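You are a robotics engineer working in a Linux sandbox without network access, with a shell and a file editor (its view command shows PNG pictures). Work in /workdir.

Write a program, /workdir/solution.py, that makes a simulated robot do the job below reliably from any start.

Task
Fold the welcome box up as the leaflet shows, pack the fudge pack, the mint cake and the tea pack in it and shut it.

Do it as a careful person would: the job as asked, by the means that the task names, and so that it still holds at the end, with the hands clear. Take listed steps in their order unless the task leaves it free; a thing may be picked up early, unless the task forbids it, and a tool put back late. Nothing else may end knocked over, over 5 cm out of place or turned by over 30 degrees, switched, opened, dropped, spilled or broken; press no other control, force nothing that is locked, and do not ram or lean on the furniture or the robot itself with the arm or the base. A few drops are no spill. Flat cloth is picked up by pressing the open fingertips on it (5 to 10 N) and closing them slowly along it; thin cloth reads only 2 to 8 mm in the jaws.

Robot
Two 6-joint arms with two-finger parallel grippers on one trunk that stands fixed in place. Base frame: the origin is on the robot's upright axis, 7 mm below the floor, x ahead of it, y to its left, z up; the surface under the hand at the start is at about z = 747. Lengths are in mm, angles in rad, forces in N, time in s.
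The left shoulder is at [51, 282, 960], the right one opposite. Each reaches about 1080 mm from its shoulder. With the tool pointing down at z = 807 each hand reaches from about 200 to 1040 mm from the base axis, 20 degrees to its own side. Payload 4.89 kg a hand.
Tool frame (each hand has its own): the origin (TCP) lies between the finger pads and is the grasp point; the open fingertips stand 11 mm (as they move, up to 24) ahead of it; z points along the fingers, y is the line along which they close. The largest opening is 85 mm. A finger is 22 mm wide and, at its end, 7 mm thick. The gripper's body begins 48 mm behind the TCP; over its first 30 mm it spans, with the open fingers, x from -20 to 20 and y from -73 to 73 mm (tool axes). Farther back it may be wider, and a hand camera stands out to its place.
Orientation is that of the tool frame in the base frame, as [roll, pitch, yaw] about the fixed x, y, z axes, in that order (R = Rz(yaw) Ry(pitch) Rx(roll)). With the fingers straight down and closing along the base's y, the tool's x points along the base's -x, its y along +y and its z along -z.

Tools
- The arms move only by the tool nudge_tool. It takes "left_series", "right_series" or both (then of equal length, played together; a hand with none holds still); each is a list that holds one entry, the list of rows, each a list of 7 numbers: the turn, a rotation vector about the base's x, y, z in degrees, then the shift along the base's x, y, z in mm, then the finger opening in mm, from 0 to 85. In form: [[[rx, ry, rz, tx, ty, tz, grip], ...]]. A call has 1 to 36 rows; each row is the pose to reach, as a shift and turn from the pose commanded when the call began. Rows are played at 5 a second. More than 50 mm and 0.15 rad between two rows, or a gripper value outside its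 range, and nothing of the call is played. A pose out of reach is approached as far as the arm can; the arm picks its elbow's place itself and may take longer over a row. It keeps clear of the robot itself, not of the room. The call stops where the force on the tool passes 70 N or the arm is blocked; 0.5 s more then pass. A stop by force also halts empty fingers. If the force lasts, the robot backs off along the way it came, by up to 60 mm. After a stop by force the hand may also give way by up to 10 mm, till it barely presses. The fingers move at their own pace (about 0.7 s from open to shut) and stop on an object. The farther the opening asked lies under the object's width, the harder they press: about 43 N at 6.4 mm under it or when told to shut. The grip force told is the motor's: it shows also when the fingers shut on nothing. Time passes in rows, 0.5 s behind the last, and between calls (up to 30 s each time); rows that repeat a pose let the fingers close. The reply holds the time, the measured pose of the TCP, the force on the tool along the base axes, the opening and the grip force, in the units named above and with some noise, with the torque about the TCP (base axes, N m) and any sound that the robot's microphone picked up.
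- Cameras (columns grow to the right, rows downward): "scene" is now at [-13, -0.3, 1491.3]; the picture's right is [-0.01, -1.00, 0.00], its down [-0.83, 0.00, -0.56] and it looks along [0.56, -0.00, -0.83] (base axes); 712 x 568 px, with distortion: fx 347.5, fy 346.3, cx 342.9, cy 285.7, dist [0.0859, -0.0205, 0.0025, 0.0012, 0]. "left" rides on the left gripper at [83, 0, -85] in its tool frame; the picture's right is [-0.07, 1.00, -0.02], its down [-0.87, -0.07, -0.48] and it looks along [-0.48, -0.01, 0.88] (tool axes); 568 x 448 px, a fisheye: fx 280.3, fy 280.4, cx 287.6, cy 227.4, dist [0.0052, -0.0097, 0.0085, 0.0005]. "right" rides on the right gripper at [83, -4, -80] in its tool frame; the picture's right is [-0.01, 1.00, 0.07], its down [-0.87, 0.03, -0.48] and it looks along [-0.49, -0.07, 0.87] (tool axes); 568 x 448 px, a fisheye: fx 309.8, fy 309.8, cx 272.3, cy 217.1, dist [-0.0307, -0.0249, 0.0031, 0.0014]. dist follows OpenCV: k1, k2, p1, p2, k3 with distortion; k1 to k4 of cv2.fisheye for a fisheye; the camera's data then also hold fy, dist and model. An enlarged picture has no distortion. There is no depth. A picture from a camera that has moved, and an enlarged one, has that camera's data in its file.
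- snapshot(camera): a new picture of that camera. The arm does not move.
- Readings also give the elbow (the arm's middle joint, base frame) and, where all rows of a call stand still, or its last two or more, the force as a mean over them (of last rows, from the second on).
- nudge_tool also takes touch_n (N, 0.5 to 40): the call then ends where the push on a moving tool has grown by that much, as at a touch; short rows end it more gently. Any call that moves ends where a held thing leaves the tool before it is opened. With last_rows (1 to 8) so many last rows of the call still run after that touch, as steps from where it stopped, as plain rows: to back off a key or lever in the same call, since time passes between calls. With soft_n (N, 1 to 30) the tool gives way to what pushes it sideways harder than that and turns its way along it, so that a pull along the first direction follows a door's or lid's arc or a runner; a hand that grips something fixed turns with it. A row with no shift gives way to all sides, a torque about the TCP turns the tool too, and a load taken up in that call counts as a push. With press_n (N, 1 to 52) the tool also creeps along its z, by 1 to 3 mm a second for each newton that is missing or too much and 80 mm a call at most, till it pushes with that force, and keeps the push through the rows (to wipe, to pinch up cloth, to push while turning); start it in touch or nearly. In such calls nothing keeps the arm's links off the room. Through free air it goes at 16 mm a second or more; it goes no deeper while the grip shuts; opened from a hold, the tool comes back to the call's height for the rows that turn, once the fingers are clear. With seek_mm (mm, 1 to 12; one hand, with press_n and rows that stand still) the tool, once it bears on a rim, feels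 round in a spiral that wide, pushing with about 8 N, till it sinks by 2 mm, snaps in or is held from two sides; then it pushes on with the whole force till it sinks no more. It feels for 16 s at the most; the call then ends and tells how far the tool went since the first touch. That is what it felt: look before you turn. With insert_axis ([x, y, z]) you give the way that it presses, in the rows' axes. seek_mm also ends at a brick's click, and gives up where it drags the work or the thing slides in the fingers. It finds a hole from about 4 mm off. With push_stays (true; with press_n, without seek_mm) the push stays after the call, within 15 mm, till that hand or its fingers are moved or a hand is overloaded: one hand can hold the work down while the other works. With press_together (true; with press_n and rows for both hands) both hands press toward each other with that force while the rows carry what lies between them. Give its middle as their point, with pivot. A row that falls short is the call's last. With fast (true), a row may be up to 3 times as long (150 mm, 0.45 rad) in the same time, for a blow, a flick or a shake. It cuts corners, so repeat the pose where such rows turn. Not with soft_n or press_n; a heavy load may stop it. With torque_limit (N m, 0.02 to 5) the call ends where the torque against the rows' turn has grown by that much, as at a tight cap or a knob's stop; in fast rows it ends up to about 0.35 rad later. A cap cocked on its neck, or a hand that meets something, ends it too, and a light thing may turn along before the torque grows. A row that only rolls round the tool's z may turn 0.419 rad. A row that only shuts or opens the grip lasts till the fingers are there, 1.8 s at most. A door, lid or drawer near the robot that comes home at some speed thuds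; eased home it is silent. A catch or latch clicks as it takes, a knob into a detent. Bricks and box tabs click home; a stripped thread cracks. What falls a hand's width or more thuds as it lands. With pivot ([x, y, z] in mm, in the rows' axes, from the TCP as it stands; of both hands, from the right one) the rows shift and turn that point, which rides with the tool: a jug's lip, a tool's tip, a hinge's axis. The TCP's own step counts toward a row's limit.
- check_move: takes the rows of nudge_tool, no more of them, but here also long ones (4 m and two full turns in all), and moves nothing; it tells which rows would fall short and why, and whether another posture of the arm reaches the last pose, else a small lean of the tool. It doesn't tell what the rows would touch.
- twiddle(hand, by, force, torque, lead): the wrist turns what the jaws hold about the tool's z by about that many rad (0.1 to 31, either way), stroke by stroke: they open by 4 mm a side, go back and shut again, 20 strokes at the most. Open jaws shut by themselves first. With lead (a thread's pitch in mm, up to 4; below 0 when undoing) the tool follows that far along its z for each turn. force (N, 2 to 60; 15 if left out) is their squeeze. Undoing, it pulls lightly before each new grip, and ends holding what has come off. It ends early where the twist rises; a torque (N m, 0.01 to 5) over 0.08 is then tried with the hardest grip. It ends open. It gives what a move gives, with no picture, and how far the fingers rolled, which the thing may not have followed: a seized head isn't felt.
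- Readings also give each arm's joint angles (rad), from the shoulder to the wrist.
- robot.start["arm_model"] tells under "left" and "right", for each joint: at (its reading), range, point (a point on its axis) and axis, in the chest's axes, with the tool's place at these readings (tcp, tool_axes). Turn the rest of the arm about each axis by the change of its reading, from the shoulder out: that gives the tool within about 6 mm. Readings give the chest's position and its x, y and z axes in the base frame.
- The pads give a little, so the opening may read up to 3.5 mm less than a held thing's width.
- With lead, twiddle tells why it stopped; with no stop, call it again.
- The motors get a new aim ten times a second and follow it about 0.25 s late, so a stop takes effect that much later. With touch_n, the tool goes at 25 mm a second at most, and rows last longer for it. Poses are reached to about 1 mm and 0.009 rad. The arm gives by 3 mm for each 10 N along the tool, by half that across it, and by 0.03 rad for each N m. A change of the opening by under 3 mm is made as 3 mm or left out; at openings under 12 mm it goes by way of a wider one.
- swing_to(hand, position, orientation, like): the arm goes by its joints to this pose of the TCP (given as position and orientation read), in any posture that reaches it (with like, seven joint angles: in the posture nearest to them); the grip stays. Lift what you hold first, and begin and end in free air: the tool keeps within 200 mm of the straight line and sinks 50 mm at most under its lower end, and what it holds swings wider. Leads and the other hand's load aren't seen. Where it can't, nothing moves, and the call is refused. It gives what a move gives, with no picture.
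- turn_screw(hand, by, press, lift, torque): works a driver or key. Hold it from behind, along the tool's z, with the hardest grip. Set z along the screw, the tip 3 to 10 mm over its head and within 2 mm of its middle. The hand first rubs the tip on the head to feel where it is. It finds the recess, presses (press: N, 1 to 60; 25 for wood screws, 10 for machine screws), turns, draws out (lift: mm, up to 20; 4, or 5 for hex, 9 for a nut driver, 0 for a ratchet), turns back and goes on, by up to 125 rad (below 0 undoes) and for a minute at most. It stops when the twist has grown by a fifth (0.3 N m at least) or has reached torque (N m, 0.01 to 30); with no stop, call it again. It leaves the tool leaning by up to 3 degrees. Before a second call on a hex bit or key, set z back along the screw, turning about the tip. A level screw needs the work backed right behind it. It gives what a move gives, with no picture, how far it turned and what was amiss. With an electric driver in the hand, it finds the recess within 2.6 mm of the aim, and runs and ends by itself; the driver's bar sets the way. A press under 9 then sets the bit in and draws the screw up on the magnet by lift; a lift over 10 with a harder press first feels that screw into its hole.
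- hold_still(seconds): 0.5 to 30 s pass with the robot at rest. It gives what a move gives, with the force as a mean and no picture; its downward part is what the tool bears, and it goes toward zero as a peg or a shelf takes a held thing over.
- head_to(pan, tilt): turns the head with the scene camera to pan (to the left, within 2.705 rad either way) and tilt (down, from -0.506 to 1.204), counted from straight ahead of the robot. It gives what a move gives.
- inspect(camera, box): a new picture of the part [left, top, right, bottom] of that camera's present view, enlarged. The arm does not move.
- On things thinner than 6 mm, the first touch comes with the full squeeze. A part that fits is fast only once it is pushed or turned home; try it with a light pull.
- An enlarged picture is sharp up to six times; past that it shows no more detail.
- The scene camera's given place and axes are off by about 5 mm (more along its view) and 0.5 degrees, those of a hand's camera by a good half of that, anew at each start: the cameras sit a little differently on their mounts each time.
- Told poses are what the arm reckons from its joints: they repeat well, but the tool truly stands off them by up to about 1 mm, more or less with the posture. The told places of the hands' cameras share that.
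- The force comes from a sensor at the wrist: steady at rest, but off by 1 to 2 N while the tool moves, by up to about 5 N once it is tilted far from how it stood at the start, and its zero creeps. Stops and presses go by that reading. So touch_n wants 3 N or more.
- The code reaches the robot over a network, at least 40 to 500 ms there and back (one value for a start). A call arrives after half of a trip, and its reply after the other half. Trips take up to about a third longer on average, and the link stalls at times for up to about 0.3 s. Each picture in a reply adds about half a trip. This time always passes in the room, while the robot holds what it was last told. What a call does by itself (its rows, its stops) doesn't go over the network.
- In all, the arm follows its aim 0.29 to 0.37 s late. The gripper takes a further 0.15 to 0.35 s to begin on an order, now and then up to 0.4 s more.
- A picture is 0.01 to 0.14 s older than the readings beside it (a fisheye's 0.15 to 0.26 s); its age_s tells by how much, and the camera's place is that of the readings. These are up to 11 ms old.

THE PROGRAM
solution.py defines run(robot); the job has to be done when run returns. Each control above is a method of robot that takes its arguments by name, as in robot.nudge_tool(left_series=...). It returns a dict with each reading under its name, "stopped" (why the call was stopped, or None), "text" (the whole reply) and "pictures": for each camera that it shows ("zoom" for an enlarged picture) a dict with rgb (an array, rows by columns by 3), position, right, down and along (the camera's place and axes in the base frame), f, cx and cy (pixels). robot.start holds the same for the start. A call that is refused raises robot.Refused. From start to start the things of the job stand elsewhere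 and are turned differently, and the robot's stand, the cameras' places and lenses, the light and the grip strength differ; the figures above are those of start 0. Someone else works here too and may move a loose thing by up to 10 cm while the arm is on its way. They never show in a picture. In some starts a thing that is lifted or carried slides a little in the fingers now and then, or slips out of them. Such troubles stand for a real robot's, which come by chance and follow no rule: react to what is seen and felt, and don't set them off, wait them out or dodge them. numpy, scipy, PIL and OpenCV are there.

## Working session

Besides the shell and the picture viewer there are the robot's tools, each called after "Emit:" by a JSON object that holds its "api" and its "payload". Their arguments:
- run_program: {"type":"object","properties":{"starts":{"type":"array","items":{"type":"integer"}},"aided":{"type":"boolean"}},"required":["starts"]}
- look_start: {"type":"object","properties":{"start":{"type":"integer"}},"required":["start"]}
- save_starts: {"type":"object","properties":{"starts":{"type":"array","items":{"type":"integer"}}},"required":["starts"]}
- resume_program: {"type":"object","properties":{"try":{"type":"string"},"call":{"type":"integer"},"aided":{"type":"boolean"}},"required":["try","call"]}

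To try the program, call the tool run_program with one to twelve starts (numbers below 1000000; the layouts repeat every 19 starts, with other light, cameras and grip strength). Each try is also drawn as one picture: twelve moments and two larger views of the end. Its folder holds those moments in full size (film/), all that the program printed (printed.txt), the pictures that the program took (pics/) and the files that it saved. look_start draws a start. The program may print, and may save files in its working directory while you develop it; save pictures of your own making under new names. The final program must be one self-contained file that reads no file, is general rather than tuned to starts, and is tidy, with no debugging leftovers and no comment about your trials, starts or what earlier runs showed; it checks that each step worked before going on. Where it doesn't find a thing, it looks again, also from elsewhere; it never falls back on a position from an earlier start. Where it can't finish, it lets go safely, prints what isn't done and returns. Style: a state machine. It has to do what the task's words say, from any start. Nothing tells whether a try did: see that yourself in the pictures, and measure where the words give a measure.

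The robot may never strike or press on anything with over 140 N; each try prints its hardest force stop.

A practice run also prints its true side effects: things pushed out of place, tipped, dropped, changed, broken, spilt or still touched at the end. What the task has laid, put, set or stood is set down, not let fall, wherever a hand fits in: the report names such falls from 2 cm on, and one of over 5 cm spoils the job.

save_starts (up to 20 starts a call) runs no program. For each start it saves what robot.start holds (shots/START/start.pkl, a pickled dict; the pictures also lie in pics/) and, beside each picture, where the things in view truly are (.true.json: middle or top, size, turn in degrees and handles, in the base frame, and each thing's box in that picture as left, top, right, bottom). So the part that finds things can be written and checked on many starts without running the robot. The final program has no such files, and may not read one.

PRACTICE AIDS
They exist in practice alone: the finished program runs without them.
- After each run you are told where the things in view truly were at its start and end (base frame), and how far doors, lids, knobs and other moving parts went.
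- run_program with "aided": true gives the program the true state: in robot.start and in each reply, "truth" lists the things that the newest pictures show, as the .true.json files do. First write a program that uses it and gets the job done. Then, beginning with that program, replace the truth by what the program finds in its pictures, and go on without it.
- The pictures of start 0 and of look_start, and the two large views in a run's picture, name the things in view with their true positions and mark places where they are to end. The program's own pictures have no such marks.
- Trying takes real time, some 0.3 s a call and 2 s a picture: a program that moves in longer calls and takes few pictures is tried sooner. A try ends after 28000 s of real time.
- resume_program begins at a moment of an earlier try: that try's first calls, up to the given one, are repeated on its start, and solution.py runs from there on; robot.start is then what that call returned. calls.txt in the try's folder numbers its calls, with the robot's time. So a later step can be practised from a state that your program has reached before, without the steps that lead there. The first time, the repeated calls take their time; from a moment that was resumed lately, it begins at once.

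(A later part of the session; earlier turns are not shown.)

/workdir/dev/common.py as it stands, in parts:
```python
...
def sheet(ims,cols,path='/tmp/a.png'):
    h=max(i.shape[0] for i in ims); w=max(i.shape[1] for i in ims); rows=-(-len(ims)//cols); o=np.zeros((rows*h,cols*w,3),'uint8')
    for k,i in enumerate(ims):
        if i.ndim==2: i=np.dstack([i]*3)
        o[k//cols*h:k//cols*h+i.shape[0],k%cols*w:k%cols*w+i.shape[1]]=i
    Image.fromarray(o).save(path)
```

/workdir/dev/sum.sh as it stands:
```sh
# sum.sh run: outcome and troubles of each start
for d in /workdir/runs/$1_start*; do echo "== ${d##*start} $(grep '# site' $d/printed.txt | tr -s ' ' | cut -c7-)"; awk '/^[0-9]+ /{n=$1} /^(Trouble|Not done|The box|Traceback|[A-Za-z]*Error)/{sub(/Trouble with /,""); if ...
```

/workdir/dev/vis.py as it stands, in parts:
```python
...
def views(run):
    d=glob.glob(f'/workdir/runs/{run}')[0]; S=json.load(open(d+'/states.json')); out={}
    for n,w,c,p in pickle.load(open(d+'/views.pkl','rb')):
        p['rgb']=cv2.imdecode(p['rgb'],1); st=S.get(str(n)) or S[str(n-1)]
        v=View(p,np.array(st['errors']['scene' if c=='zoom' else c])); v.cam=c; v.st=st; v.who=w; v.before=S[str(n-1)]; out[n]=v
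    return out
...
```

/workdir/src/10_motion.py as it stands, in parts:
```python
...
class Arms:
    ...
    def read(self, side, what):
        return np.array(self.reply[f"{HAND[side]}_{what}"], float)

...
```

```bash
cd /workdir && sh dev/sum.sh 069; cat dev/log.sh; cat dev/hooks.py
```

```text
== 14  1 [ 690. -160. 731.4] -18.0 [ 690. -160. 731.4] -18.0
  265 packing the fudge pack, the mint cake and the tea pack: a pose is out of reach
  371 The box is folded, packed and shut.
== 16  1 [550. 20. 735.1] 3.0 [570. 0. 735.1] 0.0
  354 The box is folded, packed and shut.
== 18  1 [580. 20. 735.6] -3.0 [580. 20. 735.6] -3.0
  236 packing the fudge pack, the mint cake and the tea pack: the fudge pack is not where it should be
  257 packing the fudge pack, the mint cake and the tea pack: cannot see the fudge pack
  362 The box is folded, packed and shut.
== 4  1 [550. -20. 730.1] 3.0 [565. 0. 730.1] 0.0
  365 The box is folded, packed and shut.
== 6  1 [645. -40. 732.6] -12.0 [645. -20. 732.6] -15.0
  250 packing the fudge pack, the mint cake and the tea pack: the fudge pack is not where it should be
  281 packing the fudge pack, the mint cake and the tea pack: cannot see the fudge pack
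  294 packing the fudge pack, the mint cake and the tea pack: the fudge pack is not where it should be
  413 packing the fudge pack, the mint cake and the tea pack: it still is not right
  414 Not done: packing the fudge pack, the mint cake and the tea pack; folding the tuck flap; shutting the lid
== 8  1 [570. 0. 745.] 3.0 [570. 0. 745.] 0.0
  276 packing the fudge pack, the mint cake and the tea pack: cannot see the fudge pack
  529 packing the fudge pack, the mint cake and the tea pack: it still is not right
  530 Not done: packing the fudge pack, the mint cake and the tea pack; folding the tuck flap; shutting the lid
# log.sh run from to
awk -v a=$2 -v b=$3 '{n=($1=="#")?$2+0:$1+0; if(n>0)m=n; if(m>=a&&m<=b)print}' /workdir/runs/$1/printed.txt | sed 's/ *$//; s/stops so far: [0-9]*, the hardest at [0-9]* N//' | grep -v -E 'insp *$|snap *$|^$' | cut -c1-${4:-200}


# ---------------- dev hooks
import sys,json,pickle,time,base64,zlib
np.set_printoptions(precision=1,suppress=True,linewidth=200)
SH={'welcome box ':'','left ':'L','right ':'R',' wall':'','front':'F','back':'B',' ear':'e','lid wing':'wing','tuck ':''}
def short(n):
    n=n.replace('wall top','rim')
    for a,b in SH.items(): n=n.replace(a,b)
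    return n
class Spy:
    def __init__(s,robot):
        s._r=robot; s.start=robot.start; s.Refused=robot.Refused; s.n=BASE; s.job=None; s.T={}; s.A={}; s.shown={}; s.take(robot.start); s.states={}; s.pics=[]; s.state=''
    def keep(s):
        j=s.job; fr=lambda f:[*map(float,f.origin),float(f.heading)]
        s.states[s.n]=dict(aim={k:v.tolist() for k,v in j.arms.aim.items()},box=j.box and fr(j.box.frame),folds=j.box and {k:float(v) for k,v in j.box.folds.items()},errors={k:v.tolist() for k,v in j.eyes.errors.items()},state=s.state,widths={k:float(v) for k,v in j.widths.items()},carrying=j.arms.carrying,site=j.site and [j.site.lead,fr(j.site.flat),fr(j.site.erect)],A=dict(s.A),T={k:v for k,v in s.T.items() if 'now' not in v})
    def take(s,r):
        out=[]
        if r.get('truth'): s.fresh=[short(o['name']) for o in r['truth']]
        for o in r.get('truth') or []:
            n=o['name']; s.T[n]=o
            if 'now' in o:
                n=short(n); s.A[n]=o['now']
                if abs(o['now']-s.shown.get(n,0))>1.5: s.shown[n]=o['now']; out.append(f"{n}={o['now']:.0f}")
            elif n in('welcome box',*PACKS):
                t=np.array([*o['centre'],o['yaw']+90*(n[0]=='w'),o['tilt']])
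                if n in s.shown and np.abs(t-s.shown[n]).max()>2: out.append(n[0]+'@%d,%d,%d,%d,t%d'%tuple(t))
                if n not in s.shown or np.abs(t-s.shown[n]).max()>2: s.shown[n]=t
        return ' '.join(sorted(out))
    def __getattr__(s,name):
        f=getattr(s._r,name)
        def call(**kw):
            s.keep(); r=f(**kw); s.n+=1; fr=sys._getframe(1)
            while fr.f_back and not isinstance(fr.f_locals.get('self'),(Job,Folding,Packing)): fr=fr.f_back
            t=''; b=s.job.box and s.job.box.frame
            if name in('nudge_tool','hold_still') and b is not None:
                old=s.job.arms.reply; s.job.arms.reply=r
                for side,h in HAND.items():
                    if h+'_series' in kw:
                        t+=' %s(%.0f,%.0f,%.1f) F(%.0f,%.0f,%.0f)'%(h[0],*b.from_base(s.job.arms.measured(side)[:3]),*(np.array(r[h+'_force'])@b.axes))+(' g%.1f/%.0f'%(r[h+'_finger_gap'],r[h+'_grip_force']) if r[h+'_finger_gap']>.5 and r[h+'_grip_force']>2 else '')
                s.job.arms.reply=old
            extra=[l[:170] for l in r['text'].split('\n') if not re.match(r'(clock|left_|right_|chest|head|taken|(left|right) joints|[\d.]+ times)',l) and 'as was asked' not in l and l]
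            if not(name=='check_move' and 'every row' in r['text']): print(f"{s.n} {r.get('clock',0):.0f}s {fr.f_code.co_name}{'' if name=='nudge_tool' else ' '+name[:4]}{t}",s.take(r),*extra)
            if name in('snapshot','inspect'): s.pics.append((s.n,fr.f_code.co_name,kw['camera'] if name=='snapshot' else 'zoom',r['pictures']['zoom' if name=='inspect' else kw['camera']]))
            return r
        return call
def report(j,what):
    s=j.robot; t=s.T.get('welcome box'); b=j.box
    if not t: print('#',s.n,what,b.frame.origin,'%.1f'%b.frame.heading,'a%.2f'%j.view.agreement(b) if j.view else '',*['%s%.0f'%(short(k),v) for k,v in b.folds.items() if k in('front','back','lid','flap')]); return
    e=b.frame.from_base(t['centre'])-(0,0,1.5)
    print('#',s.n,what,'err(%.1f,%.1f,%.1f) %.1f'%(*e,wrapped(t['yaw']+90-b.frame.heading)),'a%.2f'%j.view.agreement(b) if j.view else '',*['%s%.0f/%.0f'%(short(k),v,s.A.get(short(k),0)) for k,v in b.folds.items() if (k in('back','lid','flap') or 'outer' in k or 'inner' in k) and abs(v-s.A.get(short(k),0))>1.5])
def wrap(j):
    look,sf=j.look,j.standing_fold
    def l(*a,**k):
        t=time.process_time()
        try: look(*a,**k)
        except StepFailed:
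            if not ORACLE: raise
            print('# LOOK FAILED')
        report(j,'%s %.1fs'%(j.robot.state,time.process_time()-t))
        if ORACLE:
            A=j.robot.A; t=j.robot.T.get('welcome box'); f=j.box.frame
            if np.abs(f.from_base(t['centre'])[:2]).max()>3: f=Frame(*t['centre'][:2],f.origin[2],wrapped(t['yaw']+90))
            j.box=Box(f,{n:A[short(n)] if short(n) in j.robot.fresh else v for n,v in j.box.folds.items()})
        return j.box.folds
    def s(name):
        r=sf(name); print('#   ',short(name),'%.0f/%.0f'%(r,j.robot.A.get(short(name),0))); return j.robot.A.get(short(name),r) if ORACLE else r
    j.look,j.standing_fold=l,s
    def fp(view,name,box,g=find_packed):
        r=g(view,name,box); t=j.robot.T.get(name)
        if r is not None: print('#   ',name[0],r,t and box.frame.from_base(t['centre']))
        return r
    j.fill_box.__func__.__globals__['find_packed']=fp
    def lo(p,g=Packing.locate):
        off=g(p); k=p.pack; t=j.robot.T.get(k.name); print('#    seen %s %.0fx%.0f off %.1f'%(k.name[0],k.length,k.width,off),t and k.frame.from_base(t['centre'])); return off
    def of(p,frame,lift=0.,g=Packing.offset_from):
        off=g(p,frame,lift); t=j.robot.T.get(p.pack.name); print('#    print %.1f'%off,t and (frame.from_base(t['centre'])-(0,0,lift+t['size'][2]/2)),t and t['tilt']); return off
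    Packing.locate,Packing.offset_from=lo,of
    for n in Job.STATES:
        def f(n=n,g=getattr(j,n)):
            j.robot.state=n
            if n==STOP: raise KeyboardInterrupt
            r=g()
            if n=='find_blank': report(j,n); print('#',*j.eyes.errors.values())
            if n=='choose_site': print('# site',j.site.lead,j.site.flat.origin,j.site.flat.heading,j.site.erect.origin,j.site.erect.heading); np.savez_compressed('site.npz',*[a.astype('int16') for a in(j.site.margins,j.site.table.insets,j.site.table.clearances,j.site.table.bareness)])
            return r
        setattr(j,n,f)
STOP=None; ORACLE=False
def run(robot):
    try:
        spy=Spy(robot); job=Job(spy); spy.job=job; wrap(job)
        if STATE:
            job.arms.aim={int(k):np.array(v) for k,v in STATE['aim'].items()}; job.arms.carrying=STATE['carrying']; spy.A.update(STATE['A']); spy.shown.update(STATE['A']); spy.T=STATE['T']|spy.T
            job.box=Box(Frame(*STATE['box']),STATE['folds']); job.eyes.errors={k:np.array(v) for k,v in STATE['errors'].items()}; job.widths=STATE.get('widths',job.widths)
            if STATE['site']:
                S=job.site=Site.__new__(Site); S.lead=STATE['site'][0]; S.flat,S.erect=[Frame(*f) for f in STATE['site'][1:]]; S.table=job.eyes.table=Table.__new__(Table); S.table.height=S.flat.origin[2]
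                import io; S.margins,S.table.insets,S.table.clearances,S.table.bareness=[a.astype('float32') for a in np.load(io.BytesIO(base64.b64decode(MAPS))).values()]
            job.eyes.snapshot()
        main(job)
    except KeyboardInterrupt: pass
    except Exception:
        import traceback; print(traceback.format_exc())
    spy.keep(); json.dump(spy.states,open('states.json','w')); pickle.dump([(n,w,c,{**p,'rgb':cv2.imencode('.png',np.asarray(p['rgb']))[1]}) for n,w,c,p in spy.pics],open('views.pkl','wb'))
    print(' '*3000)
```

```bash
cd /workdir && sh dev/log.sh 069_start6 238 345 170 | grep -v 'chec' | head -120
```

```text
238 562s withdraw l(-341,-336,298.7) F(-1,-0,0) r(429,-117,300.0) F(-0,0,-1)
# 239 fill_box 0.3s err(1.3,-0.4,0.9) -0.3 a0.97 flap-4/-1 Linner92/94 Rinner92/97
242 568s scan head
245 572s scan head
249 576s line_up l(-757,-54,95.1) F(-0,-1,1)
Trouble with packing the fudge pack, the mint cake and the tea pack: the fudge pack is not where it should be
251 580s withdraw l(-342,-335,299.7) F(-0,-1,1) r(429,-118,300.3) F(0,1,-1)
# 252 fill_box 0.2s err(1.2,-0.5,0.9) -0.2 a0.98 flap-4/-1 Linner92/94 Rinner92/97
255 586s scan head
258 590s scan head
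262 594s line_up l(-757,-54,94.8) F(0,-0,0)
Trouble with packing the fudge pack, the mint cake and the tea pack: the fudge pack is not where it should be
264 599s withdraw l(-341,-335,299.3) F(-0,-1,1) r(429,-118,300.3) F(-0,-0,-1)
# 265 fill_box 0.3s err(1.5,-0.5,0.9) -0.2 a0.97 flap-6/-1 Linner92/94 Rinner92/97
268 605s scan head
270 608s scan head
272 610s scan head
274 613s scan head
276 617s peek l(-191,170,289.0) F(0,-1,1)
278 621s withdraw l(-341,-335,298.5) F(0,-1,1) r(429,-117,300.2) F(-0,1,-0)
279 625s peek r(189,169,289.9) F(0,0,-0)
281 629s withdraw l(-341,-335,299.5) F(-0,-1,1) r(429,-118,299.6) F(-0,1,-1)
Trouble with packing the fudge pack, the mint cake and the tea pack: cannot see the fudge pack
282 632s withdraw l(-341,-335,299.5) F(-0,-1,1) r(429,-118,300.1) F(-1,1,-1)
# 283 fill_box 0.3s err(1.4,-0.4,0.9) -0.2 a0.97 flap-6/-1 Linner92/94 Rinner92/97
286 638s scan head
289 642s scan head
293 646s line_up l(-758,-52,93.7) F(-0,-1,1)
Trouble with packing the fudge pack, the mint cake and the tea pack: the fudge pack is not where it should be
295 650s withdraw l(-341,-335,298.8) F(-0,-0,1) r(429,-118,300.0) F(0,0,-1)
# 296 fill_box 0.3s err(1.3,-0.3,0.9) -0.3 a0.97 flap-6/-1 Linner92/94 Rinner92/97
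299 656s scan head
302 660s scan head
306 664s line_up l(-756,-54,93.9) F(-0,-1,1)
Trouble with packing the fudge pack, the mint cake and the tea pack: the fudge pack is not where it should be
308 668s withdraw l(-342,-335,299.1) F(-1,-1,1) r(429,-118,300.1) F(-0,0,0)
# 309 fill_box 0.3s err(1.5,-0.3,0.9) -0.2 a0.98 flap-6/-1 Linner92/94 Rinner92/97
312 674s scan head
315 677s scan head
319 682s line_up l(-757,-53,93.7) F(-0,-1,1)
Trouble with packing the fudge pack, the mint cake and the tea pack: the fudge pack is not where it should be
321 686s withdraw l(-341,-335,299.0) F(0,-1,1) r(429,-118,300.1) F(-0,0,-1)
# 322 fill_box 0.3s err(1.5,-0.4,0.9) -0.3 a0.98 flap-6/-1 Linner92/94 Rinner92/97
325 692s scan head
328 696s scan head
332 701s line_up l(-756,-53,95.3) F(-0,-1,1)
Trouble with packing the fudge pack, the mint cake and the tea pack: the fudge pack is not where it should be
334 706s withdraw l(-340,-336,299.0) F(-0,-1,1) r(429,-118,300.0) F(0,1,-1)
# 335 fill_box 0.2s err(1.4,-0.4,0.9) -0.1 a0.98 flap-6/-1 Linner92/94 Rinner92/97
338 713s scan head
341 716s scan head
345 720s line_up l(-753,-57,94.4) F(-0,-1,1)
```

```bash
cd /workdir && sed -n '/^PACKS/,$p' src/30_sight.py; grep -n "PACKS" src/20_model.py
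```

```text
PACKS = {
    "fudge pack": ((100, 47.5, 22), CREAMINESS, YELLOWNESS),
    "mint cake": ((100, 45, 16), BLUENESS, BLUENESS),
    "tea pack": ((70, 52, 23), REDNESS, REDNESS),
}
MIDDLE_PACK = "tea pack"


class Pack:
    """A pack that lies with its length along the v axis of its frame."""

    def __init__(self, name, frame, size, clarity):
        self.name, self.frame, self.clarity = name, frame, clarity
        self.length, self.width, self.height = size

    def surroundings(self, reach, cell):
        return Grid(self.frame.origin[:2] - reach, self.frame.origin[:2] + reach, cell)

    def outline(self):
        return self.frame.to_base([(u * self.width / 2, v * self.length / 2, 0) for u, v in ((-1, -1), (1, -1), (1, 1), (-1, 1))])


def oblongs(view, grid, ground, name, size, headings, scales):
    """Packs of about this size wherever the view shows four edges of a top, the clearest first."""
    *size, height = size
    down, across = np.nan_to_num(np.gradient(view.from_above(grid, ground + height), axis=(0, 1)))
    clarities, shapes = np.zeros(grid.shape, np.float32), np.zeros((*grid.shape, 2))
    for heading in headings:
        normals = np.float32([(cos(heading), sin(heading)), (sin(heading), -cos(heading))])
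        steep = [np.maximum.reduce(cv2.split(np.abs(x * down + y * across))) for x, y in normals]
        lines = [grid.smeared(steep[k] / (steep[k] + 2 * steep[1 - k] + 0.06), normals[1 - k] * 0.85 * size[1 - k]) for k in (0, 1)]
        for scale in scales:
            sides = [grid.shifted(lines[k], normals[k] * size[k] * scale * half) for k in (0, 1) for half in (-0.5, 0.5)]
            clarity = np.minimum.reduce(sides) / 3 + sum(sides) / 6
            shapes[clarity > clarities] = heading, scale
            clarities = np.maximum(clarity, clarities)
    peaks = (clarities == ndimage.maximum_filter(clarities, int(20 / grid.cell))) & (clarities > 0)
    found = [Pack(name, Frame(*middle, heading), (*vec(*size) * scale, height), clarity)
             for clarity, middle, (heading, scale) in zip(clarities[peaks], grid.points(ground)[peaks], shapes[peaks])]
    return sorted(found, key=lambda pack: -pack.clarity)


def tint_match(view, pack):
    """By how much the top has more of the pack's tint than the wood round it; 0 if it has another pack's colour."""
    weights, square = PACKS[pack.name][1], Grid((-1, -1), (1.13, 1.13), 0.125).points(pack.height)
    top, around = (sample(view.log, view.pixels(pack.frame.to_base(square * size))) for size in (
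        (0.42 * pack.width, 0.45 * pack.length, 1), (pack.width / 2 + 24, pack.length / 2 + 24, 0.5)))
    blue, red = (np.percentile(top @ tint, 75) for tint in (BLUENESS, REDNESS))
    if pack.name != ("mint cake" if blue > 0.28 else "tea pack" if red > 0.42 else "fudge pack"):
        return 0.0
    return np.percentile(top @ weights, 70) - np.percentile(around[np.abs(square[..., :2]).max(axis=2) == 1] @ weights, 75)


def find_pack(view, name, grid, box):
    """The best match for a pack that lies on the table outside the box, flat or else on its narrow side."""
    (length, width, height), card, matches = PACKS[name][0], view.silhouette(box), {}
    for size, handicap in (((length, width, height), 0.0), ((length, height, width), 0.12)):
        for pack in oblongs(view, grid, box.frame.origin[2], name, size, range(-90, 90, 6), (0.94, 1.0, 1.06))[:150]:
            top = pack.frame.to_base([(0, 0, pack.height)])
            outside = not sample(card, view.pixels(top))[0] and (view.table is None or view.table.inset(top)[0] > -25)
            if outside and (tint := tint_match(view, pack)) > 0.2:
                matches[pack] = pack.clarity + 0.3 * min(tint, 0.6) - handicap
        if any(pack.clarity > 0.45 for pack in matches):
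            break
    return max(matches, key=matches.get, default=None)


def sharpened(view, pack):
    """The pack as a view from just over it shows it, to a millimetre."""
    pack = oblongs(view, pack.surroundings(75, 0.8), pack.frame.origin[2], pack.name, (pack.length, pack.width, pack.height),
                   pack.frame.heading + np.arange(-5, 6), steps(0.93, 1.07, 0.015))[0]
    pack.width = top_width(view, pack)
    return pack


def top_width(view, pack):
    """A pack's width between the outermost edges of its top, seen from over it."""
    grid, width = Grid((pack.width / 2 - 4, -0.4 * pack.length), (pack.width / 2 + 5, 0.4 * pack.length), 0.25), 0.0
    for side in HAND:
        spots = pack.frame.to_base(grid.points(pack.height) * (side, 1, 1))
        blue = sample(view.log, view.pixels(spots))[..., 2]
        fall = np.maximum(-np.median(ndimage.gaussian_filter1d(blue, 1.5, axis=0, order=1), axis=1), 0)
        edges = np.flatnonzero((fall >= 0.35 * fall.max()) & (fall == ndimage.maximum_filter1d(fall, 5)))
        width += grid.low[0] + edges[-1] * grid.cell
    return width + (-0.3 if pack.name == "fudge pack" else 0.5)


def top_print(view, frame, level):
    """The print on a pack's top that is at this frame, this high over the table."""
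    spots = frame.to_base(Grid((-32, -48), (32, 48), 1.0).points(level))
    light = sample(view.log.mean(axis=2), view.pixels(spots))
    return np.clip(cv2.GaussianBlur(light, (0, 0), 1) - cv2.GaussianBlur(light, (0, 0), 3), -0.15, 0.15)


def print_shift(before, after):
    """How many mm a print has moved between two looks at it."""
    scores = cv2.matchTemplate(after, before[16:-16, 20:-20], cv2.TM_CCOEFF_NORMED)
    return np.linalg.norm(np.unravel_index(scores.argmax(), scores.shape) - vec(16, 20)) if scores.max() > 0.35 else np.inf


def find_packed(view, name, box):
    """From which u to which u a pack shows in the open box; None if it is not there."""
    (_, _, height), _, weights = PACKS[name]
    frame, grid = box.frame, Grid((-95, -62), (95, 62), 1.0)
    eye, mask = frame.from_base(view.eye), True
    card = np.median(sample(view.log, view.pixels(frame.to_base([(u, HALF_V, 56) for u in range(-85, 86, 5)]))), axis=0)
    for level in (CARD + height / 2, CARD + height):
        spots = grid.points(level)
        u, v, _ = np.moveaxis(spots + (eye - spots) * (RIM - level) / (eye[2] - level), -1, 0)
        colours = sample(view.log, view.pixels(frame.to_base(spots))) - card
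        tinted = (colours @ weights > (0.095 if weights == YELLOWNESS else 0.3)) & ((colours @ REDNESS > 0.4) == (weights == REDNESS))
        tinted = grid.morph(grid.morph(tinted & (np.abs(u) < 93) & (np.abs(v) < 59), cv2.MORPH_OPEN, 2), cv2.MORPH_CLOSE, 16)
        mask = mask & ndimage.binary_fill_holes(tinted)
    parts, count = ndimage.label(grid.morph(mask, cv2.MORPH_OPEN, 10))
    cells = max((np.argwhere(parts == number) for number in range(1, count + 1)), key=len, default=())
    return np.percentile(cells[:, 0], (0.5, 99.5)) + grid.low[0] if len(cells) > 700 else None


class Eyes:
    """Takes pictures and keeps what is known about how the cameras sit."""

    def __init__(self, robot):
        self.robot = robot
        self.errors = {camera: np.zeros(6) for camera in ("scene", "left", "right")}
        self.wide = self.table = None

    def snapshot(self, camera="scene"):
        view = View(self.robot.snapshot(camera=camera)["pictures"][camera], self.errors[camera], self.table)
        if camera == "scene":
            self.wide = view
        return view

    def close_up(self, boxes):
        return self.zoom(np.concatenate([outline for box in boxes for outline in box.outlines().values()]), 14)

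    def zoom(self, points, margin):
        """An enlarged picture that holds all of these points."""
        spots = self.wide.pixels(points)
        size = np.array(self.wide.white.shape[::-1])
        half = size * min(((np.ptp(spots, axis=0) / 2 + margin) / size).max(), 0.5)
        middle = np.clip((spots.min(axis=0) + spots.max(axis=0)) / 2, half, size - half)
        reply = self.robot.inspect(camera="scene", box=[int(edge) for edge in (*middle - half, *middle + half)])
        return View(reply["pictures"]["zoom"], self.errors["scene"], self.table)

    def calibrate(self, views, blank):
        """Finds the blank's place and the cameras' errors that fit all (camera, view) pairs."""
        spread = np.concatenate([np.repeat((6.0, 0.5) if camera == "scene" else (3.0, 0.3), 3) for camera in self.errors])

        def applied(x):
            self.errors = dict(zip(self.errors, (x[3:] * spread).reshape(-1, 6)))
            for camera, view in views:
                view.correct(self.errors[camera])
            return blank.moved(*x[:3])

        def residuals(x):
            box = applied(x)
            misses = np.concatenate([view.misses(box, edges) for (_, view), edges in zip(views, found)])
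            return np.append(tamed(misses, reach / 3) / 2.5, x[3:])

        change = np.zeros(3 + len(spread))
        applied(change)
        found = [view.edges_near(view.fit(view.search(blank, 24, 3, 6)), 6) for _, view in views]
        for reach in (30, 5, 3, 2):
            change = solve(residuals, change)
            found = [view.edges_near(applied(change), min(reach, 5)) for _, view in views]
        return applied(change)
```

```bash
cd /workdir && cat dev/vis.py dev/packdata.py dev/packeval.py dev/packsum.py; sh dev/log.sh 069_start8 250 300 170 | grep -v chec | head -40; sh dev/log.sh 069_start18 225 275 170 | grep -v chec | head -50
```

```text
import sys,time,glob; sys.path.insert(0,'/workdir/dev')
from common import *
for _f in sorted(glob.glob('/workdir/src/*.py')): exec(compile(open(_f).read(),_f,'exec'))
np.set_printoptions(precision=1,suppress=True,linewidth=200)
def views(run):
    d=glob.glob(f'/workdir/runs/{run}')[0]; S=json.load(open(d+'/states.json')); out={}
    for n,w,c,p in pickle.load(open(d+'/views.pkl','rb')):
        p['rgb']=cv2.imdecode(p['rgb'],1); st=S.get(str(n)) or S[str(n-1)]
        v=View(p,np.array(st['errors']['scene' if c=='zoom' else c])); v.cam=c; v.st=st; v.who=w; v.before=S[str(n-1)]; out[n]=v
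    return out
def boxof(v): return Box(Frame(*v.st['box']),v.st['folds'])
def draw(v,box=None,names=None,col=(255,0,0),im=None):
    o=v.picture['rgb'].copy() if im is None else im
    if box is not None:
        for n,P in box.outlines().items():
            if names is None or n in names: cv2.polylines(o,[np.rint(v.pixels(P)*16).astype('int32')],1,col,1,16,4)
    return o
"cache of pack views -> /tmp/pk.pkl: (tag, cam, picture, error, box, folds, truths, aim)"
exec(open('/workdir/dev/vis.py').read())
import os
out=[]
for d in sorted(glob.glob('/workdir/runs/'+sys.argv[1])):
    if not os.path.exists(d+'/views.pkl'): continue
    r=d.split('/')[-1]; last={}
    for n,v in views(r).items():
        if v.who not in('glances','scan','locate') or v.before['state']=='find_blank' or not all(k in v.st['T'] for k in PACKS): continue
        aim=v.st['aim']['-1' if v.cam=='left' else '1']
        key=np.array([v.st['T'][k]['centre'] for k in PACKS]+[aim[:3],v.st['box'][:3],[v.st['folds']['back'],0,0]])
        if v.cam in last and np.abs(key-last[v.cam]).max()<10: continue
        last[v.cam]=key; p=dict(v.picture); p['rgb']=cv2.imencode('.png',p['rgb'])[1]
        out.append((r[1:4]+r[9:]+':%d'%n,v.cam,p,v.st['errors'][v.cam],v.st['box'],v.st['folds'],{k:v.st['T'][k] for k in PACKS},aim))
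pickle.dump(out,open('/tmp/pk.pkl','wb')); print(len(out),sum(o[1]=='scene' for o in out))
for k in PACKS: r=np.array([o[6][k]['size'] for o in out]); r=-np.sort(-r,1); print(k,r.min(0),r.max(0),(r[:,0]/r[:,1]).min(),(r[:,0]/r[:,1]).max())
exec(open('/workdir/dev/vis.py').read())
D=pickle.load(open('/tmp/pk.pkl','rb')); R=[]; t0=time.time()
for tag,cam,p,e,b,f,T,aim in D[int(sys.argv[1])::2]:
    p['rgb']=cv2.imdecode(p['rgb'],1); v=View(p,np.array(e)); box=Box(Frame(*b),f)
    names=[k for k in PACKS if np.abs(box.frame.from_base(T[k]['centre'])[:2]).max()>100]
    if cam!='scene': names=[min(names,key=lambda k:np.linalg.norm(np.array(T[k]['centre'][:2])-aim[:2]))]
    for k in names:
        c=np.array(T[k]['centre'][:2]); g=Grid((230,-680),(1080,680),2.5) if cam=='scene' else Grid(c-190,c+190,2)
        sil=v.silhouette(box); C=[]
        for cl,pk in oblongs(v,g,b[2],k,range(-90,90,6),(.94,1,1.06))[:150]:
            if sample(sil,v.pixels([pk.frame.origin+(0,0,20)]))[0]: continue
            t=tint_match(v,pk); C.append((cl+.4*min(t,.6),cl,t,np.linalg.norm(pk.frame.origin[:2]-c),pk))
        C.sort(key=lambda x:-x[0]); near=[x for x in C if x[3]<55][:1]; far=[x for x in C if x[3]>=55][0]
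        pk=near and near[0][4]
        if pk and cam!='scene': pk=sharpened(v,pk)
        R.append(dict(tag=tag,cam=cam,k=k,true=near[0][:3] if near else (0,0,0),false=far[:3],fat=far[4].frame.origin[:2],err=(*pk.frame.from_base(T[k]['centre'])[:2],wrapped(pk.frame.heading-T[k]['yaw'],180),pk.width-sorted(T[k]['size'])[1]) if pk else (99,)*4))
pickle.dump(R,open('/tmp/R%s.pkl'%sys.argv[1],'wb')); print(time.time()-t0)
import pickle,numpy as np
np.set_printoptions(precision=2,suppress=True,linewidth=200)
R=pickle.load(open('/tmp/R0.pkl','rb'))+pickle.load(open('/tmp/R1.pkl','rb'))
for cam in(True,False):
  for k in('fudge pack','mint cake','tea pack'):
    S=[r for r in R if r['k']==k and (r['cam']=='scene')==cam]
    E=np.array([r['err'] for r in S]); print('scene' if cam else 'hand',k,'err med',np.median(E,0),'p5',np.percentile(E,5,0),'p95',np.percentile(E,95,0))
    print('  low',*['%s %s'%(r['tag'],np.array(r['true'])) for r in sorted(S,key=lambda r:r['true'][0])[:5]])
    print('  false',*['%s %s%s'%(r['tag'],np.array(r['false']),r['fat'].round()) for r in sorted(S,key=lambda r:-r['false'][0])[:3]])
    print('  bad',*['%s %.2f %s'%(r['tag'],r['true'][1],np.array(r['err']).round()) for r in S if (np.abs(r['err'])>((9,9,9,99) if cam else (2.5,4,3,2))).any()][:8])
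250 551s carry r(25,2,90.1) F(0,-1,-0) g43.9/14 f@576,-25,840,-1,t0
#    print 2.8 [-0.1 -0.2  0.5] 0
252 556s set_down r(26,3,8.5) F(0,-1,1) g43.9/14 f@576,-25,759,-1,t0
253 558s set_down r(26,2,8.4) F(0,-0,1)
254 558s set_down r(26,2,47.4) F(0,-1,-0)
255 559s put_in_box r(26,-5,101.3) F(1,-1,-0)
256 563s withdraw l(-397,-157,300.1) F(1,0,0) r(402,-150,299.0) F(1,-1,0)
# 257 fill_box 0.2s err(0.7,1.2,0.5) 0.3 a0.98 lid-3/-2 Linner92/94 Rinner92/95
261 568s scan head
264 572s scan head
266 573s scan head
269 576s scan head
271 580s peek l(-191,169,290.4) F(1,0,-0)
273 584s withdraw l(-399,-156,300.0) F(1,0,-0) r(401,-150,299.5) F(1,-0,0)
274 589s peek r(191,170,290.5) F(1,-1,0)
276 593s withdraw l(-399,-155,299.7) F(0,-0,-0) r(402,-150,300.5) F(0,-1,0)
Trouble with packing the fudge pack, the mint cake and the tea pack: cannot see the fudge pack
277 596s withdraw l(-399,-155,299.7) F(0,0,-0) r(402,-150,300.4) F(1,-0,0)
# 278 fill_box 0.3s err(0.7,1.0,0.5) 0.4 a0.98 Linner92/94 Rinner92/95
282 602s scan head
285 605s scan head
287 607s scan head
290 610s scan head
292 613s peek l(-190,170,290.0) F(1,0,0)
294 616s withdraw l(-399,-155,299.4) F(1,0,-0) r(402,-150,300.2) F(1,-0,0)
295 620s peek r(190,171,289.4) F(0,-0,0)
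297 623s withdraw l(-398,-155,299.4) F(1,1,-0) r(402,-150,299.4) F(1,-0,0)
Trouble with packing the fudge pack, the mint cake and the tea pack: cannot see the fudge pack
298 626s withdraw l(-399,-155,299.5) F(1,0,-0) r(402,-150,299.7) F(1,-0,-0)
# 299 fill_box 0.3s err(0.8,1.1,0.5) 0.4 a0.98 Linner92/94 Rinner92/95
225 521s scan head
228 524s scan head
230 528s peek l(-191,169,289.8) F(0,0,-0)
232 532s withdraw l(-369,-189,300.1) F(0,0,-0) r(431,-143,299.8) F(1,-1,1)
235 537s line_up r(73,190,94.8) F(2,-1,1) f@576,100,775,9,t29 lid=-9 w@567,72,769,9,t29
Trouble with packing the fudge pack, the mint cake and the tea pack: the fudge pack is not where it should be
237 544s withdraw l(-368,-190,299.8) F(-0,0,0) r(430,-142,299.9) F(1,0,0) f@565,98,750,8,t0 lid=-2 w@556,70,737,8,t0
# 240 fill_box 1.0s err(-0.6,-0.9,-0.1) -0.4 a0.96 flap4/-1 Rinner92/94
243 550s scan head
246 554s scan head
248 555s scan head
250 558s scan head
252 562s peek l(-191,169,290.2) F(0,0,-0) B=90
254 566s withdraw l(-348,-87,299.7) F(1,0,0) r(444,-204,299.6) F(0,-1,0)
255 571s peek r(191,170,289.5) F(0,-1,1)
257 575s withdraw l(-347,-88,299.4) F(0,0,0) r(445,-205,299.6) F(1,-2,-0)
Trouble with packing the fudge pack, the mint cake and the tea pack: cannot see the fudge pack
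258 579s withdraw l(-347,-88,299.4) F(1,0,0) r(445,-205,299.6) F(1,-2,0)
# 259 fill_box 0.3s err(-0.6,-0.9,-0.1) -0.4 a0.96 flap4/-1 Rinner92/94
#    f [-49.  -7.] [-27.   12.1  14.4]
260 583s approach l(11,1,99.7) F(-0,-0,-0) r(104,-11,99.7) F(1,0,-0)
261 585s approach l(11,1,59.7) F(1,-0,0) r(104,-10,82.0) F(1,-1,0)
263 587s bear_down r(104,-10,65.0) F(1,-0,2)
264 588s bear_down r(104,-10,64.7) F(1,-3,12)
265 591s push_pack l(11,2,9.8) F(1,-0,0)
266 593s push_pack l(-25,2,10.8) F(1,-0,0) f@559,133,750,5,t0
267 594s push_pack l(-0,2,95.1) F(1,-1,-0)
268 598s withdraw l(-347,-87,299.5) F(1,0,-0) r(445,-204,299.0) F(1,-0,1)
# 269 fill_box 0.3s err(-0.8,-1.0,-0.1) -0.6 a0.96 flap3/-1 Rinner92/94
#    f [-95. -37.] [-62.6  11.4  14.4]
274 603s line_up r(370,101,94.6) F(1,-1,1)
#    seen m 97x44 off 2.0 [-1.5 -3.2  8.4]
```

```bash
cd /workdir && sed -n 1,135p src/30_sight.py; cat dev/common.py | head -50; diff <(sed -n '/^def find_packed/,/^class Eyes/p' bak/src_064/30_sight.py) <(sed -n '/^def find_packed/,/^class Eyes/p' src/30_sight.py); grep -n "NESS" bak/src_064/30_sight.py | head
```

```text
# Tints are weighted sums of the logarithms of red, green and blue.
WHITENESS, CREAMINESS, GREENNESS = (-2.0, 2.0, 1.0), (-2.0, 3.0, 0.0), (-0.7, 1.0, -0.3)
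BLUENESS, REDNESS, YELLOWNESS = (-1.0, 0.0, 1.0), (1.0, -1.0, 0.0), (0.5, 0.5, -1.0)


class View:
    """A picture and its camera; error shifts and turns the camera on its mount."""

    def __init__(self, picture, error=np.zeros(6), table=None):
        self.picture, self.table = picture, table
        self.log = np.log(cv2.GaussianBlur(np.asarray(picture["rgb"], np.float32), (0, 0), 0.8) + 10)
        self.white = self.log @ np.float32(WHITENESS)
        self.correct(error)

    def correct(self, error):
        told = np.array([self.picture[key] for key in ("right", "down", "along")], float).T
        self.eye = np.array(self.picture["position"], float) + told @ error[:3]
        self.axes = told @ turn(error[3:])

    def pixels(self, points):
        seen = (np.asarray(points, float) - self.eye) @ self.axes
        x, y = np.moveaxis(seen[..., :2] / np.maximum(seen[..., 2:], 1.0), -1, 0)
        lens, r2 = self.picture.get("dist"), x * x + y * y + 1e-12
        if lens is not None and len(lens) == 4:
            angle = np.arctan(np.sqrt(r2))
            scale = angle * np.polyval([*lens[::-1], 1], angle ** 2) / np.sqrt(r2)
            x, y = x * scale, y * scale
        elif lens is not None:
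            k1, k2, p1, p2, k3 = lens
            scale = np.polyval([k3, k2, k1, 1], np.minimum(r2, 2.5))
            x, y = x * scale + 2 * p1 * x * y + p2 * (r2 + 2 * x * x), y * scale + p1 * (r2 + 2 * y * y) + 2 * p2 * x * y
        picture = self.picture
        return np.stack([x * picture["f"] + picture["cx"], y * picture.get("fy", picture["f"]) + picture["cy"]], -1)

    def from_above(self, grid, height):
        """The log colours over a grid at this height; nan where the picture ends."""
        return sample(self.log, self.pixels(grid.points(height)), np.nan)

    def silhouette(self, box):
        mask = np.zeros(self.white.shape, np.uint8)
        outlines = list(box.outlines().values())
        corners = np.rint(self.pixels(np.concatenate(outlines)) * 16).astype(np.int32)
        for outline in np.split(corners, np.cumsum([len(outline) for outline in outlines[:-1]])):
            cv2.fillPoly(mask, [outline], 1, shift=4)
        return mask

    def outline(self, box):
        """The box's edge points that lie on its silhouette: numbers, pixels, outward pixels per mm."""
        edges = box.edges(self.eye)
        spots = self.pixels(edges[:, 0])
        outward, along = np.moveaxis(self.pixels(edges[:, :1] + edges[:, 1:]) - spots[:, None], 1, 0)
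        normals = along[:, ::-1] * (1, -1) / (np.linalg.norm(along, axis=1, keepdims=True) + 1e-9)
        scale = self.picture["f"] / np.linalg.norm(edges[:, 0] - self.eye, axis=1)
        facing = np.sum(normals * outward, axis=1) / scale
        normals *= (np.sign(facing) * scale)[:, None]
        beyond = sample(self.silhouette(box), spots[:, None] + normals[:, None] * vec(3.5, 7, 11)[:, None])
        framed = np.all((spots > 8) & (spots < np.array(self.white.shape[::-1]) - 8), axis=1)
        if self.table:
            framed &= self.table.is_bare_behind(edges[:, 0], self.eye)
        numbers = np.flatnonzero((beyond.max(axis=1) == 0) & (np.abs(facing) > 0.15) & framed)
        return numbers, spots[numbers], normals[numbers]

    def contrast(self, spots, offsets):
        """1 where it is clearly whiter inside an edge than outside it, 0 where it is not."""
        return np.clip((sample(self.white, spots - offsets) - sample(self.white, spots + offsets)) / 0.45, 0, 1)

    def agreement(self, box, tolerance=3.0):
        """The share of the box's outline that the picture shows within this many mm."""
        numbers, spots, normals = self.outline(box)
        return float(self.contrast(spots, normals * tolerance).mean()) if len(numbers) > 30 else 0.0

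    def search(self, box, reach, swing, step):
        """The best place for the box within this shift and this turn."""
        shifts = np.array([(x, y, 0) for x in steps(-reach, reach, step) for y in steps(-reach, reach, step)])
        best = (-1.0, box)
        for turned in steps(-swing, swing, step / 3):
            trial = box.moved(0, 0, turned)
            numbers, _, normals = self.outline(trial)
            spots = self.pixels(trial.edges(self.eye)[numbers[::2], 0] + shifts[:, None])
            scores = self.contrast(spots, normals[::2] * step).mean(axis=1)
            if scores.max() > best[0]:
                best = (scores.max(), trial.moved(*shifts[scores.argmax(), :2], 0))
        return best[1]

    def edges_near(self, box, reach):
        """The pictured edges near the box's outline: numbers, pixels, outward mm per pixel."""
        numbers, spots, normals = self.outline(box)
        scale = np.linalg.norm(normals, axis=1, keepdims=True)
        offsets = np.linspace(-1, 1, 41) * np.maximum(reach * scale, 2.5)
        places = spots[:, None] + (normals / scale)[:, None] * offsets[..., None]
        pixel = (normals / scale)[:, None] * 1.2
        fall = sample(self.white, places - pixel) - sample(self.white, places + pixel)
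        best = (fall * (1 - 0.3 * np.linspace(-1, 1, 41) ** 4)).argmax(axis=1)
        rows = np.flatnonzero((fall.max(axis=1) > 0.18) & (best > 0) & (best < 40))
        return numbers[rows], places[rows, best[rows]], (normals / scale ** 2)[rows]

    def cut_edge(self, box, name):
        """The fold at which a standing panel's brown top edge shows against the white card."""
        def darkness(angle):
            axes, origin = box.folded({name: angle}).placements()[name]
            spots = self.pixels(top @ axes[:, :2].T + origin)
            across = np.gradient(spots, axis=0)[:, ::-1] * (1, -1)
            across *= 3.6 * self.picture["f"] / np.linalg.norm(origin - self.eye) / np.linalg.norm(across, axis=1, keepdims=True)
            left, middle, right = (sample(blue, spots + across * k) for k in (-1, 0, 1))
            return np.clip(np.minimum(left, right) - middle, -0.05, 0.4).mean()

        points, outward = BORDERS[name]
        top = points[outward[:, 1] * np.sign(points[:, 1]) > 0.8]
        blue, angles = self.log @ np.float32(BLUENESS), steps(55, 125, 1)
        scores = np.array([darkness(angle) for angle in angles])
        near = (scores > 0.8 * scores.max()) & (np.abs(angles - angles[scores.argmax()]) < 6)
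        return float(angles[near].mean()) if scores.max() > 0.06 else None

    def logo_fold(self, box):
        """How far the lid is down, from where its green logo shows; 0 if it does not show."""
        def greenness(angle):
            axes, origin = box.folded({"lid": angle}).placements()["lid"]
            logo, beside = sample(green, self.pixels(spots @ axes[:, :2].T + origin))
            return logo.mean() - beside.mean()

        spots = np.array([[(u + by, HALF_V + WALL + v) for u in range(-12, 13, 4) for v in range(22, 53, 3)] for by in (0, 62)])
        green, angles = self.log @ np.float32(GREENNESS), steps(30, 100, 1)
        scores = np.array([greenness(angle) for angle in angles])
        return float(angles[scores.argmax()]) if scores.max() > 0.12 else 0.0

    def misses(self, box, found):
        numbers, places, normals = found
        return np.sum((self.pixels(box.edges(self.eye)[numbers, 0]) - places) * normals, axis=1)

    def fit(self, box, creases=()):
        """Refines the box's place and the folds of these creases."""
        def changed(x):
            return box.moved(*x[:3]).folded({name: box.folds[name] + by for name, by in zip(creases, x[3:])})
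import json,pickle,numpy as np,cv2
from PIL import Image
def load(s):
    st=pickle.load(open(f'/workdir/shots/{s}/start.pkl','rb')); T={}
    for c in('scene','left','right'):
        for o in json.load(open(f'/workdir/shots/{s}/pics/000_{c}.true.json'))['things']: T[o['name']]=o
    return st,T
def pic(path):
    c=json.load(open(path+'.json')); c['rgb']=np.array(Image.open(path+'.png').convert('RGB')); return c
def proj(c,P):
    Q=np.asarray(P,float)-np.array(c['position']); z=Q@np.array(c['along']); x=Q@np.array(c['right'])/z; y=Q@np.array(c['down'])/z
    d=c.get('dist')
    if d is not None:
        r2=x*x+y*y
        if len(d)==4:
            r=np.sqrt(r2)+1e-9; t=np.arctan(r); k=t*(1+d[0]*t**2+d[1]*t**4+d[2]*t**6+d[3]*t**8)/r; x,y=x*k,y*k
        else:
            k=1+d[0]*r2+d[1]*r2**2+d[4]*r2**3; x,y=x*k+2*d[2]*x*y+d[3]*(r2+2*x*x),y*k+d[2]*(r2+2*y*y)+2*d[3]*x*y
    return np.stack([x*c['f']+c['cx'],y*c.get('fy',c['f'])+c['cy']],-1)
def top(c,z,res=3,x0=150,x1=1150,y0=-800,y1=800):
    Y,X=np.meshgrid(np.arange(y1,y0,-res),np.arange(x1,x0,-res))
    p=proj(c,np.stack([X,Y,0*X+z],-1)).astype('f')
    return cv2.remap(c['rgb'],p[...,0],p[...,1],cv2.INTER_LINEAR)
def sheet(ims,cols,path='/tmp/a.png'):
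    h=max(i.shape[0] for i in ims); w=max(i.shape[1] for i in ims); rows=-(-len(ims)//cols); o=np.zeros((rows*h,cols*w,3),'uint8')
    for k,i in enumerate(ims):
        if i.ndim==2: i=np.dstack([i]*3)
        o[k//cols*h:k//cols*h+i.shape[0],k%cols*w:k%cols*w+i.shape[1]]=i
    Image.fromarray(o).save(path)
4:WHITENESS, CREAMINESS, GREENNESS = (-2.0, 2.0, 1.0), (-2.0, 3.0, 0.0), (-0.7, 1.0, -0.3)
5:BLUENESS, REDNESS, YELLOWNESS = (-1.0, 0.0, 1.0), (1.0, -1.0, 0.0), (0.5, 0.5, -1.0)
14:        self.white = self.log @ np.float32(WHITENESS)
111:        blue, angles = self.log @ np.float32(BLUENESS), steps(55, 125, 1)
124:        green, angles = self.log @ np.float32(GREENNESS), steps(30, 100, 1)
235:    "fudge pack": ((99, 48, 22), CREAMINESS, YELLOWNESS),
236:    "mint cake": ((100, 45, 16), BLUENESS, BLUENESS),
237:    "tea pack": ((70, 52, 23), REDNESS, REDNESS),
253:    if colour @ BLUENESS > 0.22:
255:    return "tea pack" if colour @ REDNESS > 0.36 else "fudge pack"
```

```bash
cd /workdir && cat > /tmp/p.py <<'E'
exec(open('/workdir/dev/vis.py').read())
ims=[]
for r,n0 in(('069_start6',239),('069_start8',257),('069_start18',220),('069_start18',259),('069_start16',262),('069_start4',290)):
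    V=views(r); n=min((k for k in V if V[k].cam=='zoom' and k>=n0-1)); v=V[n]; print(r,n,v.before['state']); ims.append(v.picture['rgb'][200:,120:600])
sheet(ims,3)
E
python3 /tmp/p.py
```

```text
069_start6 239 fill_box
069_start8 257 fill_box
069_start18 219 fill_box
069_start18 259 fill_box
069_start16 262 fill_box
069_start4 293 fill_box
```

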